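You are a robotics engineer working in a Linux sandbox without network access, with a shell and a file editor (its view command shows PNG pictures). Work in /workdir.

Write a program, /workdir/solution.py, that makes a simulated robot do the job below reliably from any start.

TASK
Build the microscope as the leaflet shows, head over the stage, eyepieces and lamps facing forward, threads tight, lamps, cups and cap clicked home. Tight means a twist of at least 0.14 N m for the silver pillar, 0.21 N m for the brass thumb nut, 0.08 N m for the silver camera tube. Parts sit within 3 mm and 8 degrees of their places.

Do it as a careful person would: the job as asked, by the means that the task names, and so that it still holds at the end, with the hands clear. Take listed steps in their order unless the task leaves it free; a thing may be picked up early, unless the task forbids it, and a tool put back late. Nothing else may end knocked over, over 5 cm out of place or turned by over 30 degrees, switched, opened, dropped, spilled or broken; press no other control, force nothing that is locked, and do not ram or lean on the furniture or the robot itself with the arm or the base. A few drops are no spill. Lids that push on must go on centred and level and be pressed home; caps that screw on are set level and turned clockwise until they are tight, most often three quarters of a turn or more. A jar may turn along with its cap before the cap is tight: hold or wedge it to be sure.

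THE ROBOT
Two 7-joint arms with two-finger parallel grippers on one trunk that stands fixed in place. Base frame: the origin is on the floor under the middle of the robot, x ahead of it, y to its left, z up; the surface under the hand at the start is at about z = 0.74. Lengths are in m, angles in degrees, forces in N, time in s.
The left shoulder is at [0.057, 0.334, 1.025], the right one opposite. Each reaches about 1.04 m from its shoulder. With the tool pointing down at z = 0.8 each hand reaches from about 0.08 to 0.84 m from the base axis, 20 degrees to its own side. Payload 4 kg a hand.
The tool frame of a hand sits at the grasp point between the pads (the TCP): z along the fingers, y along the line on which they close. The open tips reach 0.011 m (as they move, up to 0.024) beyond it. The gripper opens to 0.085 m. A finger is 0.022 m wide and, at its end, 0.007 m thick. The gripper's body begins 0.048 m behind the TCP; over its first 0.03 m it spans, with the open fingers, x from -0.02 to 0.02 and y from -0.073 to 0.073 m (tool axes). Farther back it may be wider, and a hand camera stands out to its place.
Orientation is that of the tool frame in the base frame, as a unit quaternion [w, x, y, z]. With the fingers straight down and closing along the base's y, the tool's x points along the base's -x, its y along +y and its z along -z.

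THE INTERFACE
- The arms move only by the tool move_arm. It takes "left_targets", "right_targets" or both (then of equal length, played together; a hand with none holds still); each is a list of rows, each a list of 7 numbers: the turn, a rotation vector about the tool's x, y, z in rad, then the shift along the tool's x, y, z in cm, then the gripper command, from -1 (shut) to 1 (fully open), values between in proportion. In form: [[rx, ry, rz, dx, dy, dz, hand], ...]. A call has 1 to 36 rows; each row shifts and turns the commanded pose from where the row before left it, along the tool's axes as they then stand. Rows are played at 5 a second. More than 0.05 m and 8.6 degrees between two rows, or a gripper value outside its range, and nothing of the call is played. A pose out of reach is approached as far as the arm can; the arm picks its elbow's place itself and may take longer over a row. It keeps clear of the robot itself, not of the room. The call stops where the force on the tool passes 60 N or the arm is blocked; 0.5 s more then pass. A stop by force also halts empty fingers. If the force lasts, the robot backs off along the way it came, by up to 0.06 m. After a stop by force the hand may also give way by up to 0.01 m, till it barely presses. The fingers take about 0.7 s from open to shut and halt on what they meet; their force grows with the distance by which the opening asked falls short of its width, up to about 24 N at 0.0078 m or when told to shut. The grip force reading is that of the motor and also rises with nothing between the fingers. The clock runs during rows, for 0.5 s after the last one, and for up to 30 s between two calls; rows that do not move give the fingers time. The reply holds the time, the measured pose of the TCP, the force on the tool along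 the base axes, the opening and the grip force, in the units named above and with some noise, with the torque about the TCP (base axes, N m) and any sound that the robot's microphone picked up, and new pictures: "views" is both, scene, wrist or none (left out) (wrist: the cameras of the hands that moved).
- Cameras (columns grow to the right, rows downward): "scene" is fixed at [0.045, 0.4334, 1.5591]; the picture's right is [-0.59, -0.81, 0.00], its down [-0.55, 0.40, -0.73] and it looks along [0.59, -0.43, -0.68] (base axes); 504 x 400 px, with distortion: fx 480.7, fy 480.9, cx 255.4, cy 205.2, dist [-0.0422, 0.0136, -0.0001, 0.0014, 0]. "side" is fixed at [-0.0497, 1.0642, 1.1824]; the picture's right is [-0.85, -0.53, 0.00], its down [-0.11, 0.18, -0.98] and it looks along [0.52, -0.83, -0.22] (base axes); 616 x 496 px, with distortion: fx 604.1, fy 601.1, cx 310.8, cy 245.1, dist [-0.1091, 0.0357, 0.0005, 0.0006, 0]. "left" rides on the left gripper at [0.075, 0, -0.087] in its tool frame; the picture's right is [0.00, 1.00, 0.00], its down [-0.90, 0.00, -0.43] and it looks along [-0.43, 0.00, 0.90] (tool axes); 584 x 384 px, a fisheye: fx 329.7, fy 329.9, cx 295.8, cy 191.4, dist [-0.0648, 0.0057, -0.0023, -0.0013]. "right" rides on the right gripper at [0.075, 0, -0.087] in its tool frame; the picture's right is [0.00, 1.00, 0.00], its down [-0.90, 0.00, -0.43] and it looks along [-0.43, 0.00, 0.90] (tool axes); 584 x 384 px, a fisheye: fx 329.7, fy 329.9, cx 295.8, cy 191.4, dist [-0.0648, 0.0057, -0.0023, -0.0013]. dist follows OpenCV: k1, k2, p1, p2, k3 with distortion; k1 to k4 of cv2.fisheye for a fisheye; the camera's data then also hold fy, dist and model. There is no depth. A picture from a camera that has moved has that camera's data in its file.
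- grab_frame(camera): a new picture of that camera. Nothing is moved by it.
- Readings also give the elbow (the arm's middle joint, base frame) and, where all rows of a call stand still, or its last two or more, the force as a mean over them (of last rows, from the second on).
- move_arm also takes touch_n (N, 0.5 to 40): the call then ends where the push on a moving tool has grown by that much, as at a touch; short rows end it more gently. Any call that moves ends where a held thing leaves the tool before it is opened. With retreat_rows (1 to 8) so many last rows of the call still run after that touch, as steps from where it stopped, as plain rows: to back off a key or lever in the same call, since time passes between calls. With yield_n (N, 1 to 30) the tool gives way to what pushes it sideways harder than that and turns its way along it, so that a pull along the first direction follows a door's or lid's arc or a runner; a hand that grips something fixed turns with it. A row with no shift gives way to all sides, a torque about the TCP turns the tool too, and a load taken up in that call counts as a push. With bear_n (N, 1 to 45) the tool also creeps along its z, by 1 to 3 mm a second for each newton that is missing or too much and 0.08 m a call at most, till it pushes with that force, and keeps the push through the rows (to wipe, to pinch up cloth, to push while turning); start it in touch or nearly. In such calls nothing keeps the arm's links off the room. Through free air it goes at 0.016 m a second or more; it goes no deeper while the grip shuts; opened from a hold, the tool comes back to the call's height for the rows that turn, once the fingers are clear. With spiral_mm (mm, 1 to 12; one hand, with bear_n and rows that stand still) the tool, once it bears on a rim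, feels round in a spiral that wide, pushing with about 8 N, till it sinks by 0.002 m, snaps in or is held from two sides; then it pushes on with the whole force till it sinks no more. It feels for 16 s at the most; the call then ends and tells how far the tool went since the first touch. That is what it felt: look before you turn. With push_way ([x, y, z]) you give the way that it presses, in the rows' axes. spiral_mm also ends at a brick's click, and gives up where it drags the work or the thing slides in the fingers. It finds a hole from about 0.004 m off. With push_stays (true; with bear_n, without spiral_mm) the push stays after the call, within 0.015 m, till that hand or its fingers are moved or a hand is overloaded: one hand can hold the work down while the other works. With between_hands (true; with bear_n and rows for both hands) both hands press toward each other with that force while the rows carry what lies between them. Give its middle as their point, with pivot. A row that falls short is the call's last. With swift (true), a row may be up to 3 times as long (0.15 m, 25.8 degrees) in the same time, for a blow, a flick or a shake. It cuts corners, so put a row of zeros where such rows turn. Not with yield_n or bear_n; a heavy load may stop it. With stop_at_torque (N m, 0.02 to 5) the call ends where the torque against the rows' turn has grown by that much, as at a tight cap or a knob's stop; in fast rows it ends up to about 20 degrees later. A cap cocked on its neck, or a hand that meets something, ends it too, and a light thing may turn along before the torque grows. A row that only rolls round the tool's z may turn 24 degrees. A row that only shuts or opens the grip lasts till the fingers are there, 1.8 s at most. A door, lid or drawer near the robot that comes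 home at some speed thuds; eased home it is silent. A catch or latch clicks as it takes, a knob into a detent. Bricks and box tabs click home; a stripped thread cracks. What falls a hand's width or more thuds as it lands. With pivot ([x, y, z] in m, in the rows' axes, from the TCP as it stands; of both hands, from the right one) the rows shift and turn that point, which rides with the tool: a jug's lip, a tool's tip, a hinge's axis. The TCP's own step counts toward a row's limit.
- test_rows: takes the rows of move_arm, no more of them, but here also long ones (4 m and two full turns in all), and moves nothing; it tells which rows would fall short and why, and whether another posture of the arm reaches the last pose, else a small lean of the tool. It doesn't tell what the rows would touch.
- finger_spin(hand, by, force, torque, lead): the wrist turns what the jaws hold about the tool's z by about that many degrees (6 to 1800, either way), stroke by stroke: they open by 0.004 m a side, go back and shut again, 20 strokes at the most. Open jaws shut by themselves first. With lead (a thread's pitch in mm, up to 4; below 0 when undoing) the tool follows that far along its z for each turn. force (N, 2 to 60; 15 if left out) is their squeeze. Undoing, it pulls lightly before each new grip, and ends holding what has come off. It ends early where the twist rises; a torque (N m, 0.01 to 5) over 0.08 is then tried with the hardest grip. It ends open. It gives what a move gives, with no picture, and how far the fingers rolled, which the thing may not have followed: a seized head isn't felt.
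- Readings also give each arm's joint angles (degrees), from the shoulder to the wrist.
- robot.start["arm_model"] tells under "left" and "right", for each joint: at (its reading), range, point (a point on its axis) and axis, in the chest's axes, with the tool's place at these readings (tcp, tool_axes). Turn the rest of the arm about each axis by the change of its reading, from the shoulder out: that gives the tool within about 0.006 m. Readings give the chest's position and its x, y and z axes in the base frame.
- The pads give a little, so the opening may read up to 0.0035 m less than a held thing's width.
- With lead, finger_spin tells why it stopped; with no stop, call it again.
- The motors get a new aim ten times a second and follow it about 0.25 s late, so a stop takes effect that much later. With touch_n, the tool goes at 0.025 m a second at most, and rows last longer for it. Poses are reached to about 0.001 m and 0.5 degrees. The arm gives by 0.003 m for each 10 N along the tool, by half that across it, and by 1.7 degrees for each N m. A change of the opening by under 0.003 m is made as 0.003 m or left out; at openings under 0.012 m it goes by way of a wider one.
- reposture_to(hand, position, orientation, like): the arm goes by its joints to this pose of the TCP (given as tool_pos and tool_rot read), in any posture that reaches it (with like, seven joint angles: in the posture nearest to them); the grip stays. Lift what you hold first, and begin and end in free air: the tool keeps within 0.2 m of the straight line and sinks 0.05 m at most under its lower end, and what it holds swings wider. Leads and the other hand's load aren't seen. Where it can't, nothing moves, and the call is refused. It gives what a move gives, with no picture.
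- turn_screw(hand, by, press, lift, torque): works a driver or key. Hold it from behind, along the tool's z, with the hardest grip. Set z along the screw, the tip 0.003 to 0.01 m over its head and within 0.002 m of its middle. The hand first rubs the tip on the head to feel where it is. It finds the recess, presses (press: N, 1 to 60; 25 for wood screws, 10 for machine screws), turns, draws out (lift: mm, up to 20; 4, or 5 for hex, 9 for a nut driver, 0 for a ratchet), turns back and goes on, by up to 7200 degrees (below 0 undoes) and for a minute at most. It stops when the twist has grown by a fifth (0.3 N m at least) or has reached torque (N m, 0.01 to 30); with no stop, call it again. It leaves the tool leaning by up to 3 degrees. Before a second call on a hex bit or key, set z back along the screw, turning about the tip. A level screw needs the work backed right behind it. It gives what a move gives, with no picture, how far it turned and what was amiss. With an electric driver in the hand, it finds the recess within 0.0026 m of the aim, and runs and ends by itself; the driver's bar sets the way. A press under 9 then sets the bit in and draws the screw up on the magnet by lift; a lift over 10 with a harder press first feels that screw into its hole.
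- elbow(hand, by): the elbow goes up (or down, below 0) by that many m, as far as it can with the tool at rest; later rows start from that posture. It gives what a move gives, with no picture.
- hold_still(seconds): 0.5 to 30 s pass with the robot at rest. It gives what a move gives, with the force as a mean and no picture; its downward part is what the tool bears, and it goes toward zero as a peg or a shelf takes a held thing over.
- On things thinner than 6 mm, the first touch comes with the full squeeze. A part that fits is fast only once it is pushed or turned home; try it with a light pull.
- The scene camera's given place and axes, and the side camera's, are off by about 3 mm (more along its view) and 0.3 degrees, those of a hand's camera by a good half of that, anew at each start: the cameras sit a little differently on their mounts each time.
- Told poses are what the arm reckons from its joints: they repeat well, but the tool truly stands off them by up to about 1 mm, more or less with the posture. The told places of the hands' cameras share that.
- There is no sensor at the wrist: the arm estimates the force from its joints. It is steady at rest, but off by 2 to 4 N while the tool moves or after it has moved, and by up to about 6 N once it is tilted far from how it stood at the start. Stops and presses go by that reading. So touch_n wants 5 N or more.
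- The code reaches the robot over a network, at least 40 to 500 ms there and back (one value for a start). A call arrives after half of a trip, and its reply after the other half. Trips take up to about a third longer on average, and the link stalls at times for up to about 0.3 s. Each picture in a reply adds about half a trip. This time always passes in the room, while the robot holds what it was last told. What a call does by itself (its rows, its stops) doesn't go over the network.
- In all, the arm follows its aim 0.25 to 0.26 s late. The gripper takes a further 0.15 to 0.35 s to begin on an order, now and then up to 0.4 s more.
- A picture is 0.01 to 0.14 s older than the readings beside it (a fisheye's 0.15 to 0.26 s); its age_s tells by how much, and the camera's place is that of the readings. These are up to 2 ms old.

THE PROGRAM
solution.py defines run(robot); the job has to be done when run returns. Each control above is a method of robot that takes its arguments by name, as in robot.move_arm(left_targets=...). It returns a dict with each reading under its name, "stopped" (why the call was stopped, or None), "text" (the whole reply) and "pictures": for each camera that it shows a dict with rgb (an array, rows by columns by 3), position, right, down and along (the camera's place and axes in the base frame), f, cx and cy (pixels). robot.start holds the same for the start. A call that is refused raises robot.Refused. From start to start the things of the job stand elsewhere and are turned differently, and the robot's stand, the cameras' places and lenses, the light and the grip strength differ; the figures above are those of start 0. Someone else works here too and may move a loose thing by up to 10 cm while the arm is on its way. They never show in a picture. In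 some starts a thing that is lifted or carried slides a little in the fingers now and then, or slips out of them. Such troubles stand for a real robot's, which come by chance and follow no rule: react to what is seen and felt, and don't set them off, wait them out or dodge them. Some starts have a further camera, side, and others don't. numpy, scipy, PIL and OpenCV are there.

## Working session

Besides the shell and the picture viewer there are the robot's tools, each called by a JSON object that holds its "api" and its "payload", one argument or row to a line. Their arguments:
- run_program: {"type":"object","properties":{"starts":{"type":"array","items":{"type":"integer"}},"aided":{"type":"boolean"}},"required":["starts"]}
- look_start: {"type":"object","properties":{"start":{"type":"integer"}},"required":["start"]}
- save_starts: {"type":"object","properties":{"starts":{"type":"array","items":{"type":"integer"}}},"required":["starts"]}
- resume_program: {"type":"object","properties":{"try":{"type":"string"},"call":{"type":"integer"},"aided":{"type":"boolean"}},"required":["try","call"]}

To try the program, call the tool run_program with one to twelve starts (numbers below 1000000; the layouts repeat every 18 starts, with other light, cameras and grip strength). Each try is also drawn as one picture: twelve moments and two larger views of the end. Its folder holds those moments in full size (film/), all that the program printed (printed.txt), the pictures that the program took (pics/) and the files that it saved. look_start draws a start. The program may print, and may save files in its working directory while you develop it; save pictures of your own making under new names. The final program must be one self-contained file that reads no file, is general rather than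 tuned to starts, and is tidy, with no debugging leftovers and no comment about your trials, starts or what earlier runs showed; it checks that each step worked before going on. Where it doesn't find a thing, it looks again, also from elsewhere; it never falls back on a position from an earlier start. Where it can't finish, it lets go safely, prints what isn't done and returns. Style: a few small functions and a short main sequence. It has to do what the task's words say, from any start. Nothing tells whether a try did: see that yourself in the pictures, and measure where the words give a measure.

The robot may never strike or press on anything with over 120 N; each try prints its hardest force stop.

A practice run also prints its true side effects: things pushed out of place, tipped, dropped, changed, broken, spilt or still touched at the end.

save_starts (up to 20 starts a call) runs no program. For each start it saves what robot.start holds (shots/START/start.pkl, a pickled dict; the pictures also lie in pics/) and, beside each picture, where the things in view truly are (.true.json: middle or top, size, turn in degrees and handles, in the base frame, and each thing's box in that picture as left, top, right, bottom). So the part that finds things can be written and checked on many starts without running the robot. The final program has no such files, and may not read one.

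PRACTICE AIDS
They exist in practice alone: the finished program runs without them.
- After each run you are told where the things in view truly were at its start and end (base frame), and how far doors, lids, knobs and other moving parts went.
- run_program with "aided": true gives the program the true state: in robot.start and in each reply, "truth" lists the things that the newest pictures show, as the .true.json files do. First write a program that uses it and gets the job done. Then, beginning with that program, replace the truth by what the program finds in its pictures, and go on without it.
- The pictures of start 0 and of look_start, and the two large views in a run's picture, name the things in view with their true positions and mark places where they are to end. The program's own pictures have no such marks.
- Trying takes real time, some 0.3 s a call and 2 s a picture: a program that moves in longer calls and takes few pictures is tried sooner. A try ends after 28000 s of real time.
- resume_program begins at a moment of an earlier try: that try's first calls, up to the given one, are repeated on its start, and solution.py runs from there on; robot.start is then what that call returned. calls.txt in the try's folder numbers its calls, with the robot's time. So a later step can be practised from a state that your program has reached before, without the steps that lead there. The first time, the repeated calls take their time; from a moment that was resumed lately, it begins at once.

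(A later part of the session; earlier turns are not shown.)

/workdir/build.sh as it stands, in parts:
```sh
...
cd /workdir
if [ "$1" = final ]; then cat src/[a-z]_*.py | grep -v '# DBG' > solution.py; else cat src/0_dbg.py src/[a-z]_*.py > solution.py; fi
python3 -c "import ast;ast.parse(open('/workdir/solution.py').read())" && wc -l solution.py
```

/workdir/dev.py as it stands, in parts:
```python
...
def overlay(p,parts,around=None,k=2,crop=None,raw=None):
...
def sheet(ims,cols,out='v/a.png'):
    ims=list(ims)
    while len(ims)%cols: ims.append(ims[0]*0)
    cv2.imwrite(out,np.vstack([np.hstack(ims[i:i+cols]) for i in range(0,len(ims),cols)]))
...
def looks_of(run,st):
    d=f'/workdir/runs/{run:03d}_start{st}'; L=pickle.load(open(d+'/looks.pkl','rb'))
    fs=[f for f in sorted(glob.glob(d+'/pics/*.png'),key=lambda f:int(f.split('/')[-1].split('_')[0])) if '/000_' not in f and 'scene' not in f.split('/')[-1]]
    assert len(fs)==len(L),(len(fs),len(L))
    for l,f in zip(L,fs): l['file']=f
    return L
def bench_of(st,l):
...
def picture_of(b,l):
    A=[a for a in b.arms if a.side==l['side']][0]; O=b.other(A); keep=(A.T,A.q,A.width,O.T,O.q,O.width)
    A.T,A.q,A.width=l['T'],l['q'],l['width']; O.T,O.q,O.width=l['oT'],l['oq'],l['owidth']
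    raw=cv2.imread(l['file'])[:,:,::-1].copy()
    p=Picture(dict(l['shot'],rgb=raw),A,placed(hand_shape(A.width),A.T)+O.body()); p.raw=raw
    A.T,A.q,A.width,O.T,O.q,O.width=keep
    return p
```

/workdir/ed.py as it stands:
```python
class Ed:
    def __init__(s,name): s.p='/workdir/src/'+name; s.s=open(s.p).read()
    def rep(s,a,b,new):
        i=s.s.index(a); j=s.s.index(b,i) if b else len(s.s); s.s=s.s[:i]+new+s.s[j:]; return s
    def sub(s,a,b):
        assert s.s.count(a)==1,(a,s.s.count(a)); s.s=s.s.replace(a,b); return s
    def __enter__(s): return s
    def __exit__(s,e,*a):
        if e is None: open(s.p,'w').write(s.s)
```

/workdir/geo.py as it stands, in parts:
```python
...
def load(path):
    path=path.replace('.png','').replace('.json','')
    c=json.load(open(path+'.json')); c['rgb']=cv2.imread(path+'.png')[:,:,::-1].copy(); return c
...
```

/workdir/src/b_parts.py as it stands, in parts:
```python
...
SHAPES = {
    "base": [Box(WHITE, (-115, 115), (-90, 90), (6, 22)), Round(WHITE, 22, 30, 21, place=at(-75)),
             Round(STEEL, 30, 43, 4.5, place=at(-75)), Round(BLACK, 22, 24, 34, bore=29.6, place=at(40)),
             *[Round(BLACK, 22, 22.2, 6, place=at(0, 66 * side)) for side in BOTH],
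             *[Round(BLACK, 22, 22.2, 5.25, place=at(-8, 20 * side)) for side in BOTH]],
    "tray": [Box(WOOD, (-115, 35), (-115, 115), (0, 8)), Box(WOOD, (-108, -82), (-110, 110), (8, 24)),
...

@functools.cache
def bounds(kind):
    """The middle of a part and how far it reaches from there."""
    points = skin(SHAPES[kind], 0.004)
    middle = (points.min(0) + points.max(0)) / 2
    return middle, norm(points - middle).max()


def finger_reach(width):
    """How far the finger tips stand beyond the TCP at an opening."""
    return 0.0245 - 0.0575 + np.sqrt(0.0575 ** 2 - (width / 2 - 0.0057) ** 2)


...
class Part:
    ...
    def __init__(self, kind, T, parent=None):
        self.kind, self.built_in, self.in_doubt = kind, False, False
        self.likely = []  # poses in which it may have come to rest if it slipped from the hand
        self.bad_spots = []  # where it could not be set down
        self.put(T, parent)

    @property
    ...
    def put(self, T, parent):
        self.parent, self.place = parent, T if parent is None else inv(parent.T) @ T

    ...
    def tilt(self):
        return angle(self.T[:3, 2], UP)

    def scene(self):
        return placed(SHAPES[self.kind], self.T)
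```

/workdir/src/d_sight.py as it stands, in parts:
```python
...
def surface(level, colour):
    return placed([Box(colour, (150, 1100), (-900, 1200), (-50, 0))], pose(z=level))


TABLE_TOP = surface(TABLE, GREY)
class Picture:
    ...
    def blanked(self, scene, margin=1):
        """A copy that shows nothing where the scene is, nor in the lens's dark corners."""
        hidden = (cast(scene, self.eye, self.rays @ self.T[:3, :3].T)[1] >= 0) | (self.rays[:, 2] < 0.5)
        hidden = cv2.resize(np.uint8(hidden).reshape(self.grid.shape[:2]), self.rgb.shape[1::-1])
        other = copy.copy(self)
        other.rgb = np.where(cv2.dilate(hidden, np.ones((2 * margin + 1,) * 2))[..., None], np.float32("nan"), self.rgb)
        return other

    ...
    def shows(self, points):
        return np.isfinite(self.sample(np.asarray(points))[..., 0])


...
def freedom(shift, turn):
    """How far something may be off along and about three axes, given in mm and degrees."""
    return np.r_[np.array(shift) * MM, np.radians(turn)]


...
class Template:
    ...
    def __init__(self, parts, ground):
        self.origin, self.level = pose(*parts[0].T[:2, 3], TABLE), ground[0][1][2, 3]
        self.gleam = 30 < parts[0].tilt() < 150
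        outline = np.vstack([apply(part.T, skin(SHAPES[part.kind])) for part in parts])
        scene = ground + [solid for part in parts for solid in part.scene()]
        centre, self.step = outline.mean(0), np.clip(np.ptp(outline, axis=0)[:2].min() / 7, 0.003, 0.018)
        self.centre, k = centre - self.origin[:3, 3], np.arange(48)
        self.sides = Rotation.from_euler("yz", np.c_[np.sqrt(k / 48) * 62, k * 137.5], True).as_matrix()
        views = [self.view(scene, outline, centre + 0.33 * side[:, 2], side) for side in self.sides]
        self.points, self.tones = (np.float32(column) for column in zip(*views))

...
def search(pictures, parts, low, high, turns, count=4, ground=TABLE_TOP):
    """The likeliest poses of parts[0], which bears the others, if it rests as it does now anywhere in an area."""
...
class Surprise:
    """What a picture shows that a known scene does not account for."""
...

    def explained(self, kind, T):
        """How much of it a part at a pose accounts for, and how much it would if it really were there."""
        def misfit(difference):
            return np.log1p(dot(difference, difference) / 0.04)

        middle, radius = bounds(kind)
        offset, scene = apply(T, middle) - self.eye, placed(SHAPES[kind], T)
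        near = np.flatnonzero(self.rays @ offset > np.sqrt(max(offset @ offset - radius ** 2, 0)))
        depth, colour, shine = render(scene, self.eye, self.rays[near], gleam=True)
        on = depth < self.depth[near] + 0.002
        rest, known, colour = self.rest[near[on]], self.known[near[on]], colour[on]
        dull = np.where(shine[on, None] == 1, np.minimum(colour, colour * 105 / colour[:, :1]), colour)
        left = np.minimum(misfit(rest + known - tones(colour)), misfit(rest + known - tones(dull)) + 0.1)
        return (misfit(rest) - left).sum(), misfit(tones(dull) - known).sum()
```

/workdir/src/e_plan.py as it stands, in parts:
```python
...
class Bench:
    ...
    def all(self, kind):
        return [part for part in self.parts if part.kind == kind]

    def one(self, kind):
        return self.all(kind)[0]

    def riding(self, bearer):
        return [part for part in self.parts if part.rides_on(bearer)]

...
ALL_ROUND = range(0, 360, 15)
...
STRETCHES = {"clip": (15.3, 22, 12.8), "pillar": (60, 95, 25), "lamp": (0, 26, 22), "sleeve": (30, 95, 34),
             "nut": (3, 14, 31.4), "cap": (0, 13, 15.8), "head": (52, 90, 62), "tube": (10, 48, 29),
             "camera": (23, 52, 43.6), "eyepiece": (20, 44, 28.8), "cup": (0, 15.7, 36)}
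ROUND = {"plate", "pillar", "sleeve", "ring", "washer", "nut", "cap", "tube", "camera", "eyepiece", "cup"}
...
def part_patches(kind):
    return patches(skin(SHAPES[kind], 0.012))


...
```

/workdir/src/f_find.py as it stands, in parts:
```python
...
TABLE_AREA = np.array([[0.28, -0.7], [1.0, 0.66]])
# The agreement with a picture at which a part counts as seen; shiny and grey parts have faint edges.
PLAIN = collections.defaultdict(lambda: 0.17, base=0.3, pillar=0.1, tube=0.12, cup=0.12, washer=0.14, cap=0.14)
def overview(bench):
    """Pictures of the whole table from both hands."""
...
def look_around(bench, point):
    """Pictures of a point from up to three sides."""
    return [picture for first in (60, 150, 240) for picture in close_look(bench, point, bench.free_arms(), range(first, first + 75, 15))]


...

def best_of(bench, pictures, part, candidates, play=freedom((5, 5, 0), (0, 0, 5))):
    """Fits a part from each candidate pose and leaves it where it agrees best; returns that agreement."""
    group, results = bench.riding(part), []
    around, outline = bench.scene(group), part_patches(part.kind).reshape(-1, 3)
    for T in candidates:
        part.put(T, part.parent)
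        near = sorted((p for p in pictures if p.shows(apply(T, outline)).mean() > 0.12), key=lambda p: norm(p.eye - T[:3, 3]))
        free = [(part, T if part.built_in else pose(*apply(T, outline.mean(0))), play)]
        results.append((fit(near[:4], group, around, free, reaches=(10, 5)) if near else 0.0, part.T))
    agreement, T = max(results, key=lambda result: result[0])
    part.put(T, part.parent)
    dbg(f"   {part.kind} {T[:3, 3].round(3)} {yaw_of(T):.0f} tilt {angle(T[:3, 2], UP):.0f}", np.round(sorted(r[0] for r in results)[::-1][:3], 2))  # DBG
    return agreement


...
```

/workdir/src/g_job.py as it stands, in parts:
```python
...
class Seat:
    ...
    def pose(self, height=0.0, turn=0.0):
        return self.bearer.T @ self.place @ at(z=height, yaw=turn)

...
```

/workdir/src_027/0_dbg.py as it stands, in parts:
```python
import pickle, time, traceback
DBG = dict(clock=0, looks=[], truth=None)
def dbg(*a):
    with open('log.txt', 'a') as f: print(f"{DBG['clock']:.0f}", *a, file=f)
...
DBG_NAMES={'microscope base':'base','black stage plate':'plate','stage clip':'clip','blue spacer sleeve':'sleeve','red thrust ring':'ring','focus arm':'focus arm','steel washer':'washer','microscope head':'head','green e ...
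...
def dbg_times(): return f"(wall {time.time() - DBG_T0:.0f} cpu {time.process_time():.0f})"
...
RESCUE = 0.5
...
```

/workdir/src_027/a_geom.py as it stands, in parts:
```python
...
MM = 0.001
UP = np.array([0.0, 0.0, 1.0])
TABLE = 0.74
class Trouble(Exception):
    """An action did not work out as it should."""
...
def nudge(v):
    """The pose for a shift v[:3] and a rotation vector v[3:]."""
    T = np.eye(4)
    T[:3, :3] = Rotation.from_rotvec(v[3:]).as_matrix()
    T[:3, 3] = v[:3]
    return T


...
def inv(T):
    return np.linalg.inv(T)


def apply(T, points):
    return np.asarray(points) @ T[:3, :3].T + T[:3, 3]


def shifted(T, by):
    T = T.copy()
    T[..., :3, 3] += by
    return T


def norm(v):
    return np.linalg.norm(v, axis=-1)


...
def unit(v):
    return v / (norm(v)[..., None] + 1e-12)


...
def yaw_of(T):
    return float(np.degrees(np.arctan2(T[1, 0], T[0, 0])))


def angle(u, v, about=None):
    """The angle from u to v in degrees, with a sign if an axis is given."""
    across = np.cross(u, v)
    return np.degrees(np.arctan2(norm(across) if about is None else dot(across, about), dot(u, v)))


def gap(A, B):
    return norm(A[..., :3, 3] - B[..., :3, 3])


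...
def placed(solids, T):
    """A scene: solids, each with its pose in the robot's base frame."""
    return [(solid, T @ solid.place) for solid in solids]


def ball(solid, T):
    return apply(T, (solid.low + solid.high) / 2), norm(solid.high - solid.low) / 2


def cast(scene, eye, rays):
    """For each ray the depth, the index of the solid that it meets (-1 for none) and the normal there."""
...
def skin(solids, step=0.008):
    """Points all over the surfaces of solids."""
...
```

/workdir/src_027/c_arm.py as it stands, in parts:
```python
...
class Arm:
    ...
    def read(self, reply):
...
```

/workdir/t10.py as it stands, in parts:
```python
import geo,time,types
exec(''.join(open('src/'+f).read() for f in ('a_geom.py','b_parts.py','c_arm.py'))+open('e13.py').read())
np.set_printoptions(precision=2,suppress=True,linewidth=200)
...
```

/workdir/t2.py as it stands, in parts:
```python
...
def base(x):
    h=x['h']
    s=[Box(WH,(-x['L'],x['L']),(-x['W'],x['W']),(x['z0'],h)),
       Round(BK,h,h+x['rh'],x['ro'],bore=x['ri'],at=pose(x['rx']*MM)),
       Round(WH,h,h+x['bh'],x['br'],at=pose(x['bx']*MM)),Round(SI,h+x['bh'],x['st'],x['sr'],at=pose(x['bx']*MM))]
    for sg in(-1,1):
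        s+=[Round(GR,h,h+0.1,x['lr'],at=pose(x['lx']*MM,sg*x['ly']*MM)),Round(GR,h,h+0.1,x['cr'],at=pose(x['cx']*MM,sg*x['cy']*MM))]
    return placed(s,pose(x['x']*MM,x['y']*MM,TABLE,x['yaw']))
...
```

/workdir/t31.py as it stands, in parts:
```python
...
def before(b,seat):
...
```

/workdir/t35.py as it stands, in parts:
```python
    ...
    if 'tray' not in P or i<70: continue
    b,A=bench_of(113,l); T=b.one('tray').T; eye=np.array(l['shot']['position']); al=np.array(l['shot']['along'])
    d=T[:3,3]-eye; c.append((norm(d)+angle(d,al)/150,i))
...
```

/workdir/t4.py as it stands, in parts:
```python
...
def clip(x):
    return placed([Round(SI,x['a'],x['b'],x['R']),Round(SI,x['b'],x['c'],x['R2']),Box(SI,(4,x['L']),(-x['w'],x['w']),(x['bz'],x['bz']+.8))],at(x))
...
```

```bash
cd /workdir && python3 - <<'E'
from ed import Ed
with Ed('d_sight.py') as e:
    e.sub('''    def explained(self, kind, T):
        """How much of it a part at a pose accounts for, and how much it would if it really were there."""''','''    def explained(self, scene):
        """How much of it some further solids account for, and how much they would if they really were there."""''')
    e.sub('''        middle, radius = bounds(kind)
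        offset, scene = apply(T, middle) - self.eye, placed(SHAPES[kind], T)
''','''        centres, radii = map(np.array, zip(*[ball(*solid) for solid in scene]))
        offset, radius = centres.mean(0) - self.eye, (norm(centres - centres.mean(0)) + radii).max()
''')
with Ed('b_parts.py') as e:
    e.rep('@functools.cache\ndef bounds','def finger_reach','')
with Ed('f_find.py') as e:
    e.rep('@functools.cache\ndef resting_poses',None,'''# ---------------------------------------------------------------- finding a part that has fallen or been moved

@functools.cache
def resting_poses(kind):
    """The poses in which a part can rest on a level surface at the origin, from upright to upside down."""
    if kind not in STRETCHES and kind != "focus arm":
        return [np.eye(4)]
    points = skin(SHAPES[kind], 0.002)
    hull, poses = ConvexHull(points), []
    rocking = np.array([(pose(yaw=turn) @ pose(pitch=2))[:3, 2] for turn in ([0, 180] if kind in ROUND else ALL_ROUND)])
    for down in sorted(hull.equations[:, :3], key=lambda down: down[2]):
        down = np.r_[norm(down[:2]), 0, down[2]] if kind in ROUND else down
        T = nudge(np.r_[0, 0, 0, unit(np.cross(down, -UP) + [0, 1e-9, 0]) * np.radians(angle(down, -UP))])
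        corners = apply(T, points[hull.vertices] - points.mean(0))
        stable = (corners @ rocking.T).min(0).max() < corners[:, 2].min()
        if stable and all(angle(T[2, :3], other[2, :3]) > 12 for other in poses):
            poses.append(shifted(T, -apply(T, points)[:, 2].min() * UP))
    return poses


def places_to_try(bench, pictures, part, area):
    """Likely poses of a part in an area, resting in any way on the table, on the tray or on the base."""
    group, candidates, grounds = bench.riding(part), [], [(area, TABLE_TOP)]
    for bearer in (bench.one("tray"), bench.one("base")) if len(group) == 1 and part.kind != "base" else ():
        board = SHAPES[bearer.kind][0]
        corners = apply(bearer.T, skin([board]))[:, :2]
        shared = np.array([np.maximum(corners.min(0), area[0]), np.minimum(corners.max(0), area[1])])
        grounds += [(shared, surface(TABLE + board.high[2], board.colour))] * int((shared[0] < shared[1]).all())
    for (where, ground), rest in itertools.product(grounds, resting_poses(part.kind)):
        part.put(pose(0.6, 0, ground[0][1][2, 3]) @ rest, None)
        turns = [0] if part.kind in ROUND | {"foot"} and abs(rest[2, 2]) > 0.99 else ALL_ROUND
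        candidates += list(search(pictures, group, *where, turns, 3, ground))
    return candidates


class Evidence:
    """What some pictures tell about the pose of a part that is not where it was."""

    def __init__(self, bench, pictures, part):
        self.bench, self.pictures, self.part, self.group = bench, pictures, part, bench.riding(part)
        self.around, self.outline = bench.scene(self.group), skin(SHAPES[part.kind], 0.005)
        self.surprises = [Surprise(picture, self.around) for picture in pictures]
        self.ground = [solid for solid in self.around if ball(*solid)[0][2] < TABLE + 0.021]

    def floats(self, T):
        """By how much the part would hang over the low things under it."""
        points = apply(T, self.outline)
        eye = points.mean(0) + 5 * UP
        return (cast(self.ground, eye, unit(points - eye))[0] - norm(points - eye)).min(initial=0.1)

    def explained(self, T):
        """How much of the pictures the part accounts for at a pose, and how much it should."""
        self.part.put(T, None)
        scene = [solid for member in self.group for solid in member.scene()]
        return np.sum([surprise.explained(scene) for surprise in self.surprises], 0)

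    def merit(self, T):
        found, due = self.explained(T)
        return found - due * min(abs(self.floats(T)), 0.012) * 15

    def improved(self, T, rounds):
        """A pose after so many ever smaller moves by chance, of which only those for the better are kept."""
        chance, best, middle = np.random.default_rng(0), self.merit(T), self.outline.mean(0)
        play = np.r_[0.005, 0.005, 0.002, np.full(3, 0.007 / norm(self.outline - middle).max())]
        for size in np.geomspace(1, 0.15, rounds):
            frame = pose(*apply(T, middle))
            other = frame @ nudge(size * play * chance.normal(size=6) * chance.integers(2, size=6)) @ inv(frame) @ T
            other = shifted(other, UP * -self.floats(other) * chance.integers(2))
            merit = self.merit(other)
            if merit > best:
                T, best = other, merit
        return T
''')
E
cat > cases.py <<'E'
import dev; from dev import *
def slips(run,st):
    lines=open(f'runs/{run:03d}_start{st}/log.txt').read().split('\n'); L=looks_of(run,st); out=[]; kind=None
    for n,l in enumerate(lines):
        m=re.search(r'plan (.*?) (left|right) cost',l)
        if m: kind=m[1]
        if 'TROUBLE a part slipped' in l and kind!='base':
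            t=int(l.split()[0]); t1=next((int(x.split()[0]) for x in lines[n+1:] if re.search('grasp w|RESCUE |LOST',x)),1e9)
            I=[i for i,x in enumerate(L) if t<x['clock']<t1+1]
            if len(I)>=3: out.append((kind,I))
    return L,out
def setup(run,st,L,kind,I):
    b,A=bench_of(st,L[I[0]]); before=L[I[0]-1]
    k=min((j for j,p in enumerate(b.parts) if p.kind==kind),key=lambda j:norm(before['parts'][j][1][:3,3]-before['T'][:3,3])); part=b.parts[k]
    for a in b.arms: a.mount=next(L[i]['mount'] for i in range(I[0],-1,-1) if L[i]['side']==a.side)
    pics=[picture_of(b,L[i]) for i in I]; mid=bounds_mid(kind)
    others=[apply(p.T,mid) for p in b.all(kind) if p is not part]
    tr=[t for i in I for t in L[i]['truth'] or [] if DBG_NAMES.get(t['name'])==kind and all(norm(t['centre']-o)>0.006 for o in others)]
    return b,part,pics,(tr[-1] if tr else None),before['parts'][k][1]
def bounds_mid(kind):
    pts=skin(SHAPES[kind],0.003); return (pts.min(0)+pts.max(0))/2
def err(kind,T,t):
    if t is None: return f'tilt {angle(T[:3,2],UP):.0f} at {(T[:3,3]/MM).round()}'
    return f"d {norm(t['centre']-apply(T,bounds_mid(kind)))/MM:.0f} tilt {angle(T[:3,2],UP):.0f}/{t.get('tilt',0)}"
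E
cat > t38.py <<'E'
from cases import *
ims=[]
for src in sys.argv[1:]:
    run,st=map(int,src.split(':')); L,S=slips(run,st)
    for kind,I in S:
        b,part,pics,t,origin=setup(run,st,L,kind,I); last=part.T; t0=time.process_time()
        c=np.array(t['centre']) if t else last[:3,3]
        P=pics[:3] if norm(c[:2]-last[:2,3])<0.17 else sorted([p for p in pics if p.shows([c])[0]],key=lambda p:norm(p.eye-c))[:3]
        if not P: print(src,kind,'unseen'); continue
        area=(last[:2,3] if P[0] is pics[0] else c[:2])+np.array([[-.17],[.17]])
        others=[s for o in b.parts if o is not part and o.kind not in('base','tray') for s in o.scene()]
        C=[origin]+places_to_try(b,[p.blanked(others) for p in P],part,area); t1=time.process_time()
        E=Evidence(b,P,part); m=np.array([E.merit(T) for T in C]); top=[C[k] for k in np.argsort(-m)[:5]]
        top2=[E.improved(T,60) for T in top]; T=E.improved(max(top2,key=E.merit),150); f,d=E.explained(T); f0,d0=E.explained(top[0])
        print(src,I[0],kind,len(C),'| top',err(kind,top[0],t),f'{f0:.0f} {f0/(d0+9):.2f}','| imp',err(kind,T,t),f'{f:.0f} {f/(d+9):.2f} fl {E.floats(T)/MM:.0f}',f'| {t1-t0:.0f}+{time.process_time()-t1:.0f}s',flush=True)
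        part.put(T,None); c=apply(T,bounds_mid(kind)); p=min(P,key=lambda p:-p.shows(apply(T,E.outline)).mean()+norm(p.eye-c))
        im=overlay(p,[part],E.around,k=2,crop=(c,50),raw=p.raw); cv2.putText(im,f'{st} {kind} {I[0]}',(3,14),0,.5,(0,255,255)); ims.append(im)
pickle.dump(ims,open(f'v/ims_{sys.argv[1].replace(":","_")}.pkl','wb'))
E
./par.sh t38.py "27:109 27:111 25:101 25:104 26:105" "27:116 26:107 27:114 27:118" | sed 's/  */ /g; s/\[ /[/g'; python3 - <<'E'
from dev import *
sheet(pickle.load(open('v/ims_27_109.pkl','rb'))+pickle.load(open('v/ims_27_116.pkl','rb')),7)
E
```

```text
27:109 31 tube 10 | top tilt 180 at [829. 229. 788.] 291 0.61 | imp tilt 176 at [828. 229. 789.] 310 0.62 fl -0 | 3+1s
27:109 45 cap 19 | top tilt 180 at [743. -503. 756.] 121 0.73 | imp tilt 88 at [738. -497. 748.] 122 0.61 fl -0 | 5+1s
27:109 140 lamp 118 | top d 6 tilt 77/97 383 0.43 | imp d 5 tilt 102/97 457 0.48 fl -0 | 20+3s
27:111 21 tube 10 | top tilt 90 at [694. 364. 754.] 141 0.61 | imp tilt 97 at [700. 367. 760.] 193 0.79 fl 0 | 3+2s
27:111 50 cup 19 | top tilt 75 at [828. -432. 756.] 378 0.58 | imp tilt 61 at [827. -434. 754.] 465 0.53 fl 0 | 4+2s
27:111 80 focus arm 43 | top d 2 tilt 0/0 1883 0.60 | imp d 1 tilt 0/0 2012 0.65 fl -0 | 5+3s
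27:111 94 pillar 19 | top d 22 tilt 90/94 429 0.60 | imp d 22 tilt 94/94 472 0.62 fl 0 | 4+2s
27:111 126 camera 13 | top d 1 tilt 90/90 672 0.68 | imp d 1 tilt 90/90 672 0.68 fl 0 | 2+2s
27:111 193 nut 19 | top d 1 tilt 0/1 587 0.66 | imp d 1 tilt 0/1 587 0.66 fl 0 | 4+1s
27:111 206 lamp 118 | top d 2 tilt 90/92 490 0.60 | imp d 2 tilt 91/92 498 0.61 fl 0 | 18+3s
25:104 74 focus arm 43 | top d 2 tilt 0/0 1635 0.52 | imp d 2 tilt 2/0 1789 0.56 fl -0 | 5+4s
25:104 104 head 19 | top d 1 tilt 0/0 1858 0.27 | imp d 1 tilt 0/0 1973 0.28 fl -0 | 2+5s
26:105 81 washer 10 | top d 1 tilt 0/0 399 1.35 | imp d 1 tilt 3/0 416 1.42 fl 0 | 1+2s
27:116 19 ring 10 | top d 5 tilt 0/15 120 0.36 | imp d 2 tilt 14/15 168 0.39 fl 0 | 0+1s
27:116 28 clip 73 | top d 115 tilt 147/39 53 0.80 | imp d 108 tilt 128/39 78 0.87 fl 0 | 22+2s
27:116 37 tube 10 | top tilt 180 at [684. 169. 788.] 264 0.61 | imp tilt 178 at [685. 170. 789.] 269 0.61 fl 0 | 2+1s
27:116 56 camera 25 | top d 1 tilt 0/0 787 0.59 | imp d 2 tilt 4/0 813 0.60 fl 0 | 3+2s
27:116 70 eyepiece 19 | top d 1 tilt 89/90 363 0.40 | imp d 2 tilt 90/90 396 0.45 fl -0 | 3+3s
27:116 78 pillar 10 | top d 35 tilt 90/90 231 0.30 | imp d 28 tilt 90/90 434 0.54 fl 0 | 3+3s
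27:116 134 focus arm 43 | top d 1 tilt 0/0 1885 0.55 | imp d 0 tilt 0/0 1907 0.56 fl -0 | 6+4s
27:116 148 lamp 118 | top d 2 tilt 80/92 433 0.53 | imp d 5 tilt 84/92 461 0.59 fl -0 | 18+3s
27:116 156 head 19 | top d 1 tilt 0/0 2453 0.30 | imp d 1 tilt 1/0 2515 0.31 fl 0 | 2+5s
26:107 81 nut 19 | top d 1 tilt 180/1 367 0.56 | imp d 3 tilt 16/1 416 0.61 fl 0 | 4+1s
27:114 22 head 19 | top d 1 tilt 0/0 3112 0.33 | imp d 0 tilt 0/0 3313 0.35 fl -0 | 2+5s
27:118 68 lamp 79 | top d 10 tilt 76/60 409 0.58 | imp d 7 tilt 67/60 418 0.51 fl 0 | 19+3s
27:118 112 lamp 79 | top d 1 tilt 76/76 481 0.56 | imp d 1 tilt 76/76 501 0.58 fl 0 | 16+3s
```

View /workdir/v/a.png

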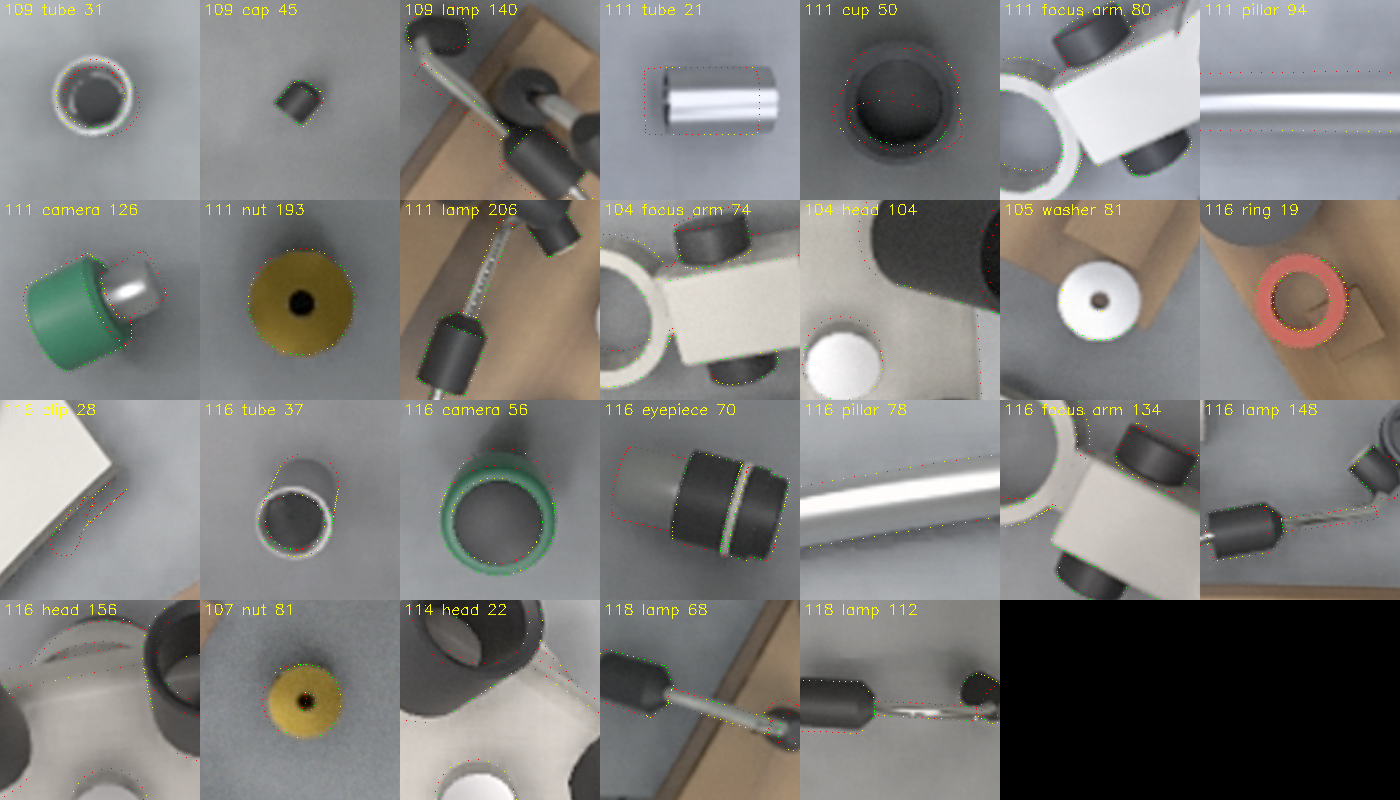

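```bash
cd /workdir && cat > t39.py <<'E'
from dev import *
ims=[]
for st,kind,n in ((113,'tube',3),(110,'tube',1),(113,'cup',2),(113,'cap',1),(113,'pillar',1)):
    L=looks_of(27,st); c=[]
    for i,l in enumerate(L[12:],12):
        for j,(k,T,par,built) in enumerate(l['parts']):
            if k==kind and not isinstance(par,str):
                top=apply(T,[0,0,SHAPES[k][0].z1]); d=np.array(l['shot']['position'])-top
                if angle(-d,np.array(l['shot']['along']))<35: c.append((norm(d)+abs(angle(d,T[:3,2])-12)/200,i,j))
    c.sort(); m=0
    for _,i,j in c:
        b,A=bench_of(st,L[i]); p=picture_of(b,L[i]); part=b.parts[j]; top=apply(part.T,[0,0,SHAPES[kind][0].z1*.8])
        if p.shows(apply(part.T,skin(SHAPES[kind]))).mean()<.95: continue
        r=0.028/norm(p.eye-top)*330; im=cv2.resize(overlay(p,[],k=4,crop=(top,r),raw=p.raw),(260,260)); cv2.putText(im,f'{kind} {i} {angle(p.eye-top,part.T[:3,2]):.0f}deg',(3,14),0,.5,(0,255,255)); ims.append(im); m+=1
        if m==n: break
sheet(ims,4)
E
python3 t39.py
```

```text
(no output)
```

View /workdir/v/a.png

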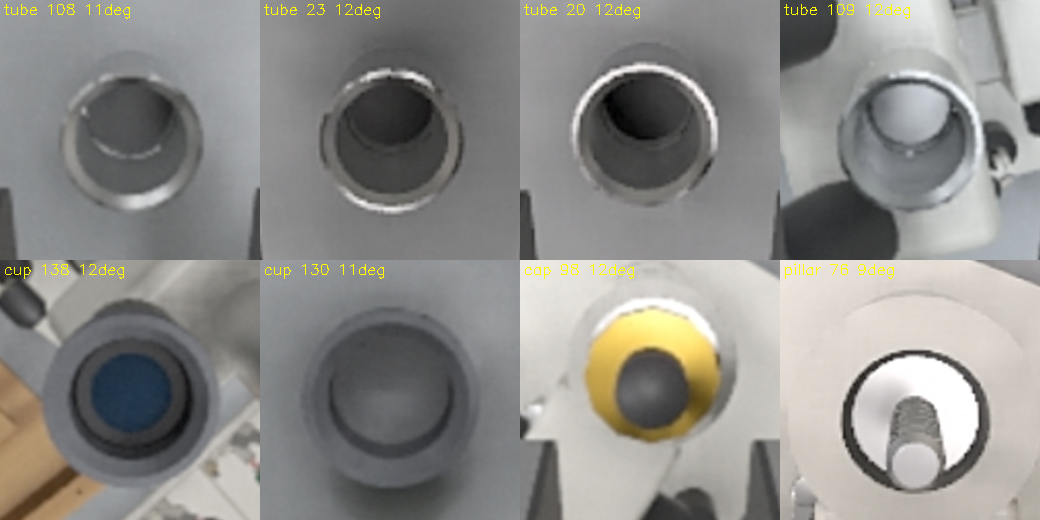

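```bash
cd /workdir && python3 - <<'E'
from ed import Ed
with Ed('b_parts.py') as e:
    e.sub('''        self.bad_spots = []  # where it could not be set down
''','''        self.bad_spots = []  # where it could not be set down
        self.misses = []  # where it seemed to be, but could not be gripped
''')
    e.sub('''    def scene(self):
        return placed(SHAPES[self.kind], self.T)''','''    def middle(self):
        return apply(self.T, part_patches(self.kind).mean((0, 1)))

    def scene(self):
        return placed(SHAPES[self.kind], self.T)''')
with Ed('f_find.py') as e:
    e.sub('''    return poses


def places_to_try''','''    return poses[:-1] if kind in ("tube", "sleeve", "pillar") else poses


def places_to_try''')
    e.rep('class Evidence:',None,'''class Evidence:
    """What some pictures tell about the pose of a part that may not be where it was."""

    def __init__(self, bench, pictures, part):
        self.bench, self.pictures, self.part, self.group = bench, pictures, part, bench.riding(part)
        self.outline, around = skin(SHAPES[part.kind], 0.005), bench.scene(self.group)
        self.surprises = [Surprise(picture, around) for picture in pictures]
        self.ground = [solid for solid in around if ball(*solid)[0][2] < TABLE + 0.021]

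    def floats(self, T):
        """By how much the part would hang over the low things under it."""
        points = apply(T, self.outline)
        eye = points.mean(0) + 5 * UP
        return (cast(self.ground, eye, unit(points - eye))[0] - norm(points - eye)).min(initial=0.1)

    def explained(self, T):
        """How much of the pictures the part accounts for at a pose, and how much it should."""
        self.part.put(T, self.part.parent)
        scene = [solid for member in self.group for solid in member.scene()]
        return np.sum([surprise.explained(scene) for surprise in self.surprises] + [(0, 20)], 0)

    def merit(self, T):
        found, due = self.explained(T)
        return found - due * min(abs(self.floats(T)), 0.012) * 15

    def improved(self, T, rounds):
        """A pose after so many ever smaller moves by chance, of which only those for the better are kept."""
        chance, best, middle = np.random.default_rng(0), self.merit(T), self.outline.mean(0)
        play = np.r_[0.005, 0.005, 0.002, np.full(3, 0.007 / norm(self.outline - middle).max())]
        for size in np.geomspace(1, 0.15, rounds):
            frame = pose(*apply(T, middle))
            other = frame @ nudge(size * play * chance.normal(size=6) * chance.integers(2, size=6)) @ inv(frame) @ T
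            other = shifted(other, UP * -self.floats(other) * chance.integers(2))
            merit = self.merit(other)
            if merit > best:
                T, best = other, merit
        return T

    def ranking(self, expected, area):
        """Ratings and poses, the best first: of the expected ones, and of any in an area, resting or leaning."""
        others = [solid for other in self.bench.parts if other not in self.group and other.kind not in ("base", "tray")
                  for solid in other.scene()]
        resting = places_to_try(self.bench, [picture.blanked(others) for picture in self.pictures], self.part, area)
        resting = sorted(resting, key=self.merit, reverse=True)[:12]
        tries = [(T, LEVEL, 0.05) for T in expected] + [(T, LEVEL, -0.05 * (1 - T[2, 2])) for T in resting]
        if len(self.group) == 1 and self.part.kind != "base":
            leaning = sorted((self.improved(T, 50) for T in resting[:8]), key=self.merit, reverse=True)[:3]
            tries += [(self.improved(T, 120), ANY_WAY, -0.1 - 0.05 * (1 - T[2, 2])) for T in leaning]
        due, results = np.median([self.explained(T)[1] for T in resting[:5]]), []
        for T, play, bonus in tries:
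            agreement = best_of(self.bench, self.pictures, self.part, [T], play)
            T = self.part.T
            misses = sum(gap(T, miss) < 0.008 and angle(T[:3, 2], miss[:3, 2]) < 20 for miss in self.part.misses)
            found, own_due = self.explained(T)
            results.append((agreement + 0.7 * found / max(due, own_due) + bonus - 0.12 * misses, T))
            DBG['why'][T.tobytes()] = f"{agreement:.2f} {found:.0f}/{own_due:.0f} {bonus:.2f}"  # DBG
        return sorted(results, key=lambda result: -result[0])


def find_again(bench, part):
    """Looks for a part near its last place and then all over the table; tells whether it had stayed in place."""
    dbg("find_again", part.kind, part.T[:3, 3].round(3), dbg_times())  # DBG
    last, parent, pictures, findings = part.T, part.parent, [], []
    for area in (last[:2, 3] + [[-0.17], [0.17]], TABLE_AREA):
        pictures += overview(bench) if area is TABLE_AREA else look_around(bench, last[:3, 3] + 0.1 * UP)
        guesses = Evidence(bench, pictures, part).ranking([last] + part.likely, area)
        for _ in range(2):
            guesses = [(rating, T) for rating, T in guesses if all(gap(T, seen) > 0.05 for _, seen in findings)]
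            if guesses and guesses[0][0] > 0.25 and not any(rating > SURE for rating, _ in findings):
                dbg_pose("guess", part, *guesses[0])  # DBG
                part.put(guesses[0][1], parent)
                middle = part.middle()
                near = Evidence(bench, look_around(bench, middle) or pictures, part)
                expected = [T for T in [last] + part.likely if gap(T, guesses[0][1]) < 0.02]
                findings.append(near.ranking(expected, middle[:2] + [[-0.04], [0.04]])[0])
                dbg_pose("found", part, *findings[-1])  # DBG
        part.put(last, parent)
        if any(rating > SURE for rating, _ in findings):
            break
    rating, T = max(findings, key=lambda finding: finding[0], default=(0, last))
    if rating < 0.6 * SURE:
        raise Trouble(f"the {part.kind} is nowhere to be seen")
    stayed = gap(T, last) < 0.005 and angle(T[:3, 2], last[:3, 2]) < 15
    part.put(last if stayed and parent else T, parent if stayed else None)
    part.built_in, part.in_doubt = part.built_in and part.parent is parent, False
    bench.wall = min(bench.wall, part.middle()[1] - 0.09)
    return bool(stayed)
''')
    e.sub('''# The agreement with a picture''','''LEVEL, ANY_WAY = freedom((5, 5, 0), (0, 0, 5)), freedom((2, 2, 2), (6, 6, 5))
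SURE = 0.55  # the rating at which a search for a part ends
# The agreement with a picture''')
    e.sub("play=freedom((5, 5, 0), (0, 0, 5))):","play=LEVEL):")
    e.sub('''    dbg(f"   {part.kind} {T[:3, 3].round(3)} {yaw_of(T):.0f} tilt {angle(T[:3, 2], UP):.0f}", np.round(sorted(r[0] for r in results)[::-1][:3], 2))  # DBG''','''    dbg(f"   {part.kind} {T[:3, 3].round(3)} {yaw_of(T):.0f} tilt {angle(T[:3, 2], UP):.0f}", np.round(sorted(r[0] for r in results)[::-1][:3], 2)) if sys._getframe(1).f_code.co_name != 'ranking' else 0  # DBG''')
with Ed('0_dbg.py') as e:
    e.sub('import pickle, time, traceback','import pickle, sys, time, traceback')
    e.sub("truth=None)","truth=None, why={})")
    e.s+='''def dbg_pose(tag, part, rating, T):
    dbg(f"   {tag}[{len(DBG['looks']) - 1}] {part.kind} {rating:.2f} {(T[:3, 3] / MM).round()} tilt {angle(T[:3, 2], UP):.0f} ({DBG['why'].get(T.tobytes())})")
'''
E
cat > t40.py <<'E'
from cases import *
ims=[]
def show(kind,R,t):
    out=[]; kept=[]
    for r,T in R:
        if all(gap(T,U)>0.006 or angle(T[:3,2],U[:3,2])>12 for U in kept): kept.append(T); out.append(f"{r:.2f} {err(kind,T,t)} ({DBG['why'][T.tobytes()]})")
    return ' ; '.join(out[:2])
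for src in sys.argv[1:]:
    run,st=map(int,src.split(':')[:2]); L,S=slips(run,st)
    for kind,I in S:
        if src.count(':')>1 and kind not in src.split(':')[2].split(','): continue
        b,part,pics,t,origin=setup(run,st,L,kind,I); last=part.T; t0=time.process_time()
        R=Evidence(b,pics[:3],part).ranking([last,origin],last[:2,3]+[[-.17],[.17]]); part.put(R[0][1],None); c=part.middle()
        if t and norm(t['centre']-c)>0.04: c=np.array(t['centre'])
        P=sorted([p for p in pics[3:] if p.shows([c])[0]],key=lambda p:norm(p.eye-c)+angle(c-p.eye,p.T[:3,2])/300)[:3] or pics[:3]
        E=Evidence(b,P,part); R2=E.ranking([T for T in (last,origin) if gap(T,R[0][1])<.02],c[:2]+[[-.04],[.04]]); T=R2[0][1]
        print(st,I[0],kind,f'| {R[0][0]:.2f}',err(kind,R[0][1],t),'||',show(kind,R2,t),f'{time.process_time()-t0:.0f}s',flush=True)
        part.put(T,None); c=part.middle(); p=min(P,key=lambda p:-p.shows(apply(T,E.outline)).mean()+norm(p.eye-c))
        im=cv2.resize(overlay(p,[part],b.scene([part]),k=3,crop=(c,max(30,1.1*330*norm(E.outline-E.outline.mean(0)).max()/norm(p.eye-c))),raw=p.raw),(200,200),interpolation=cv2.INTER_AREA); cv2.putText(im,f'{st} {kind} {I[0]}',(3,14),0,.5,(0,255,255)); ims.append(im)
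pickle.dump(ims,open(f'v/ims_{sys.argv[1].split(":")[1]}.pkl','wb'))
E
./par.sh t40.py "27:109 27:111 25:104:head 26:105" "27:116 26:107 27:118" | sed 's/  */ /g; s/\[ /[/g; s/ at \[[^]]*\]//g'
```

```text
109 31 tube | 0.84 tilt 0 || 0.94 tilt 0 (0.50 984/1545 -0.00) ; 0.47 tilt 129 (0.29 811/1590 -0.17) 10s
109 45 cap | 0.99 tilt 0 || 0.91 tilt 87 (0.63 283/450 -0.14) ; 0.82 tilt 0 (0.44 254/411 -0.00) 11s
109 140 lamp | 0.83 d 2 tilt 97/97 || 0.55 d 5 tilt 62/97 (0.24 774/1255 -0.13) ; 0.47 d 3 tilt 92/97 (0.24 637/1172 -0.14) 38s
111 21 tube | 0.89 tilt 90 || 0.85 tilt 90 (0.52 166/308 -0.05) ; 0.81 tilt 90 (0.48 166/305 -0.05) 7s
111 50 cup | 0.67 tilt 75 || 0.66 tilt 0 (0.37 640/1048 -0.00) ; 0.54 tilt 180 (0.30 436/1091 0.05) 11s
111 80 focus arm | 1.17 d 1 tilt 0/0 || 0.67 d 1 tilt 0/0 (0.56 892/10627 0.05) ; -0.03 d 42 tilt 54/0 (0.08 -713/3003 -0.02) 25s
111 94 pillar | 0.61 d 30 tilt 90/94 || 0.33 d 17 tilt 90/94 (0.19 526/1875 -0.05) ; 0.27 d 21 tilt 93/94 (0.21 589/1920 -0.15) 15s
111 126 camera | 0.93 d 1 tilt 90/90 || 0.78 d 1 tilt 90/90 (0.48 1702/3362 -0.05) ; 0.45 d 22 tilt 90/90 (0.34 917/4031 -0.05) 12s
111 193 nut | 1.27 d 1 tilt 0/1 || 0.98 d 0 tilt 0/1 (0.62 1065/2033 -0.00) ; 0.78 d 3 tilt 157/1 (0.57 1137/2001 -0.19) 11s
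111 206 lamp | 1.03 d 1 tilt 90/92 || 0.44 d 59 tilt 76/92 (0.36 254/1257 -0.04) ; 0.43 d 57 tilt 90/92 (0.38 204/1264 -0.05) 39s
104 104 head | 0.71 d 0 tilt 0/0 || 0.63 d 0 tilt 0/0 (0.44 3149/11992 -0.00) ; 0.16 d 56 tilt 132/0 (0.18 1995/7761 -0.19) 23s
105 81 washer | 1.62 d 1 tilt 0/0 || 0.92 d 1 tilt 0/0 (0.53 431/786 -0.00) ; 0.57 d 9 tilt 22/0 (0.24 496/795 -0.10) 5s
116 19 ring | 0.80 d 1 tilt 15/15 || 0.83 d 1 tilt 15/15 (0.56 476/893 -0.10) ; 0.75 d 5 tilt 0/15 (0.39 360/699 -0.00) 7s
116 28 clip | 0.77 d 114 tilt 157/39 || 0.47 d 2 tilt 38/39 (0.50 47/357 -0.11) ; 0.36 d 6 tilt 23/39 (0.33 17/342 -0.00) 35s
116 37 tube | 0.85 tilt 0 || 0.90 tilt 0 (0.45 1100/1714 -0.00) ; 0.71 tilt 27 (0.42 1037/1878 -0.10) 8s
116 56 camera | 1.05 d 1 tilt 0/0 || 1.02 d 1 tilt 0/0 (0.50 2516/3788 0.05) ; 0.68 d 6 tilt 14/0 (0.31 2612/3855 -0.11) 15s
116 70 eyepiece | 0.85 d 1 tilt 89/90 || 0.89 d 1 tilt 89/90 (0.63 320/722 -0.05) ; 0.59 d 23 tilt 89/90 (0.48 165/730 -0.05) 12s
116 78 pillar | 0.20 d 364 tilt 89/90 || 0.47 d 40 tilt 93/90 (0.27 476/937 -0.15) ; 0.36 d 57 tilt 90/90 (0.22 236/886 -0.05) 12s
116 134 focus arm | 1.07 d 1 tilt 0/0 || 0.57 d 1 tilt 0/0 (0.50 176/8906 0.05) ; -0.01 d 68 tilt 57/0 (0.09 112/1978 -0.12) 25s
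116 148 lamp | 1.02 d 2 tilt 90/92 || 0.50 d 19 tilt 80/92 (0.30 364/1060 -0.04) ; 0.45 d 18 tilt 96/92 (0.25 374/1012 -0.06) 35s
116 156 head | 0.69 d 1 tilt 0/0 || 0.56 d 0 tilt 0/0 (0.39 2966/12077 -0.00) ; 0.05 d 40 tilt 0/0 (0.10 -786/10283 -0.00) 28s
107 81 nut | 1.06 d 1 tilt 0/1 || 1.11 d 1 tilt 0/1 (0.63 1423/2054 -0.00) ; 0.87 d 3 tilt 178/1 (0.61 1348/2038 -0.20) 12s
118 68 lamp | 0.89 d 1 tilt 58/60 || 0.44 d 10 tilt 68/60 (0.16 560/1724 0.05) ; 0.37 d 27 tilt 80/60 (0.11 734/1702 -0.04) 34s
118 112 lamp | 1.07 d 1 tilt 76/76 || 0.92 d 1 tilt 76/76 (0.46 1140/1913 0.05) ; 0.37 d 2 tilt 77/76 (0.20 563/1867 -0.04) 29s
```

```bash
cd /workdir && python3 - <<'E'
from ed import Ed
with Ed('d_sight.py') as e:
    e.sub('''        self.origin, self.level = pose(*parts[0].T[:2, 3], TABLE), ground[0][1][2, 3]
        self.gleam = 30 < parts[0].tilt() < 150
''','''        self.level, self.gleam = ground[0][1][2, 3], 30 < parts[0].tilt() < 150
        self.origin = pose(*(parts[0].middle() if self.gleam else parts[0].T[:3, 3])[:2], TABLE)
''')
    e.sub('''        return (misfit(rest) - left).sum(),''','''        shaded = rest - 0.5 * rest.clip(-0.4, 0) * [1, 0, 0]  # a little darkness may be a mere shadow
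        return (misfit(shaded) - left).sum(),''')
with Ed('f_find.py') as e:
    e.sub('''    def ranking(self, expected, area):
        """Ratings and poses, the best first: of the expected ones, and of any in an area, resting or leaning."""''','''    def ranking(self, expected, area, guesses=()):
        """Ratings and poses, the best first: of the expected ones, and of any in an area, resting or leaning."""''')
    e.sub("for T in resting[:8]), key","for T in [*guesses, *resting[:8]]), key")
    e.sub('''            found, own_due = self.explained(T)
''','''            found, own_due = self.explained(T)
            bonus -= (bonus <= 0) * 15 * min(abs(self.floats(T)), 0.012)
''')
    e.sub("middle[:2] + [[-0.04], [0.04]])[0])","middle[:2] + [[-0.05], [0.05]], [guesses[0][1]])[0])")
    e.sub('''                part.put(guesses[0][1], parent)
                middle = part.middle()
''','''                part.put(guesses[0][1], parent)
                middle = part.middle() if part.tilt() > 30 else part.T[:3, 3]
''')
    e.sub("look_around(bench, middle) or","look_around(bench, part.middle()) or")
E
sed -i 's/c\[:2\]+\[\[-.04\],\[.04\]\]); T/(c if part.tilt()>30 or t else part.T[:3,3])[:2]+[[-.05],[.05]],[R[0][1]]); T/' t40.py
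./par.sh t40.py "27:109:cap,lamp 27:111:tube,cup,pillar,lamp" "27:116:clip,pillar,lamp,tube 27:118" | sed 's/  */ /g; s/\[ /[/g; s/ at \[[^]]*\]//g';  python3 - <<'E'
from dev import *
sheet(pickle.load(open('v/ims_109.pkl','rb'))+pickle.load(open('v/ims_116.pkl','rb')),6)
E
```

```text
109 45 cap | 0.91 tilt 90 || 0.93 tilt 90 (0.65 214/450 -0.05) ; 0.82 tilt 0 (0.50 202/392 -0.00) 11s
109 140 lamp | 0.70 d 2 tilt 97/97 || 0.62 d 1 tilt 98/97 (0.45 651/1217 -0.17) ; 0.29 d 8 tilt 86/97 (0.20 523/1353 -0.17) 37s
111 21 tube | 0.09 tilt 90 || -0.12 tilt 90 (0.32 -492/877 -0.05) ; -0.14 tilt 90 (0.29 -487/875 -0.05) 8s
111 50 cup | 0.49 tilt 75 || 0.58 tilt 0 (0.37 343/1049 -0.00) ; 0.45 tilt 180 (0.30 157/1091 0.05) 10s
111 94 pillar | 0.45 d 104 tilt 0/94 || 0.18 d 4 tilt 90/94 (0.31 270/1736 -0.23) ; 0.17 d 20 tilt 85/94 (0.24 284/1787 -0.18) 14s
111 206 lamp | 0.92 d 1 tilt 90/92 || 0.83 d 2 tilt 90/92 (0.58 640/1494 -0.05) ; 0.47 d 7 tilt 80/92 (0.38 539/1424 -0.16) 42s
116 28 clip | 0.41 d 27 tilt 84/39 || 0.06 d 6 tilt 23/39 (0.33 -42/342 -0.18) ; 0.02 d 56 tilt 84/39 (0.17 21/204 -0.22) 32s
116 37 tube | 0.69 tilt 0 || 0.73 tilt 0 (0.45 673/1714 -0.00) ; 0.51 tilt 23 (0.41 546/1901 -0.10) 9s
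116 78 pillar | 0.47 d 34 tilt 90/90 || 0.34 d 35 tilt 90/90 (0.26 209/1014 -0.05) ; 0.22 d 49 tilt 90/90 (0.22 83/1066 -0.05) 14s
116 148 lamp | 0.77 d 2 tilt 90/92 || 0.61 d 2 tilt 90/92 (0.60 197/856 -0.15) ; 0.39 d 3 tilt 76/92 (0.34 123/854 -0.04) 35s
118 68 lamp | 0.75 d 2 tilt 58/60 || 0.77 d 1 tilt 60/60 (0.58 837/1787 -0.13) ; 0.46 d 10 tilt 76/60 (0.37 668/1519 -0.22) 38s
118 112 lamp | 0.93 d 1 tilt 76/76 || 0.80 d 1 tilt 76/76 (0.46 817/1913 0.05) ; 0.47 d 3 tilt 90/76 (0.28 661/1879 -0.05) 29s
```

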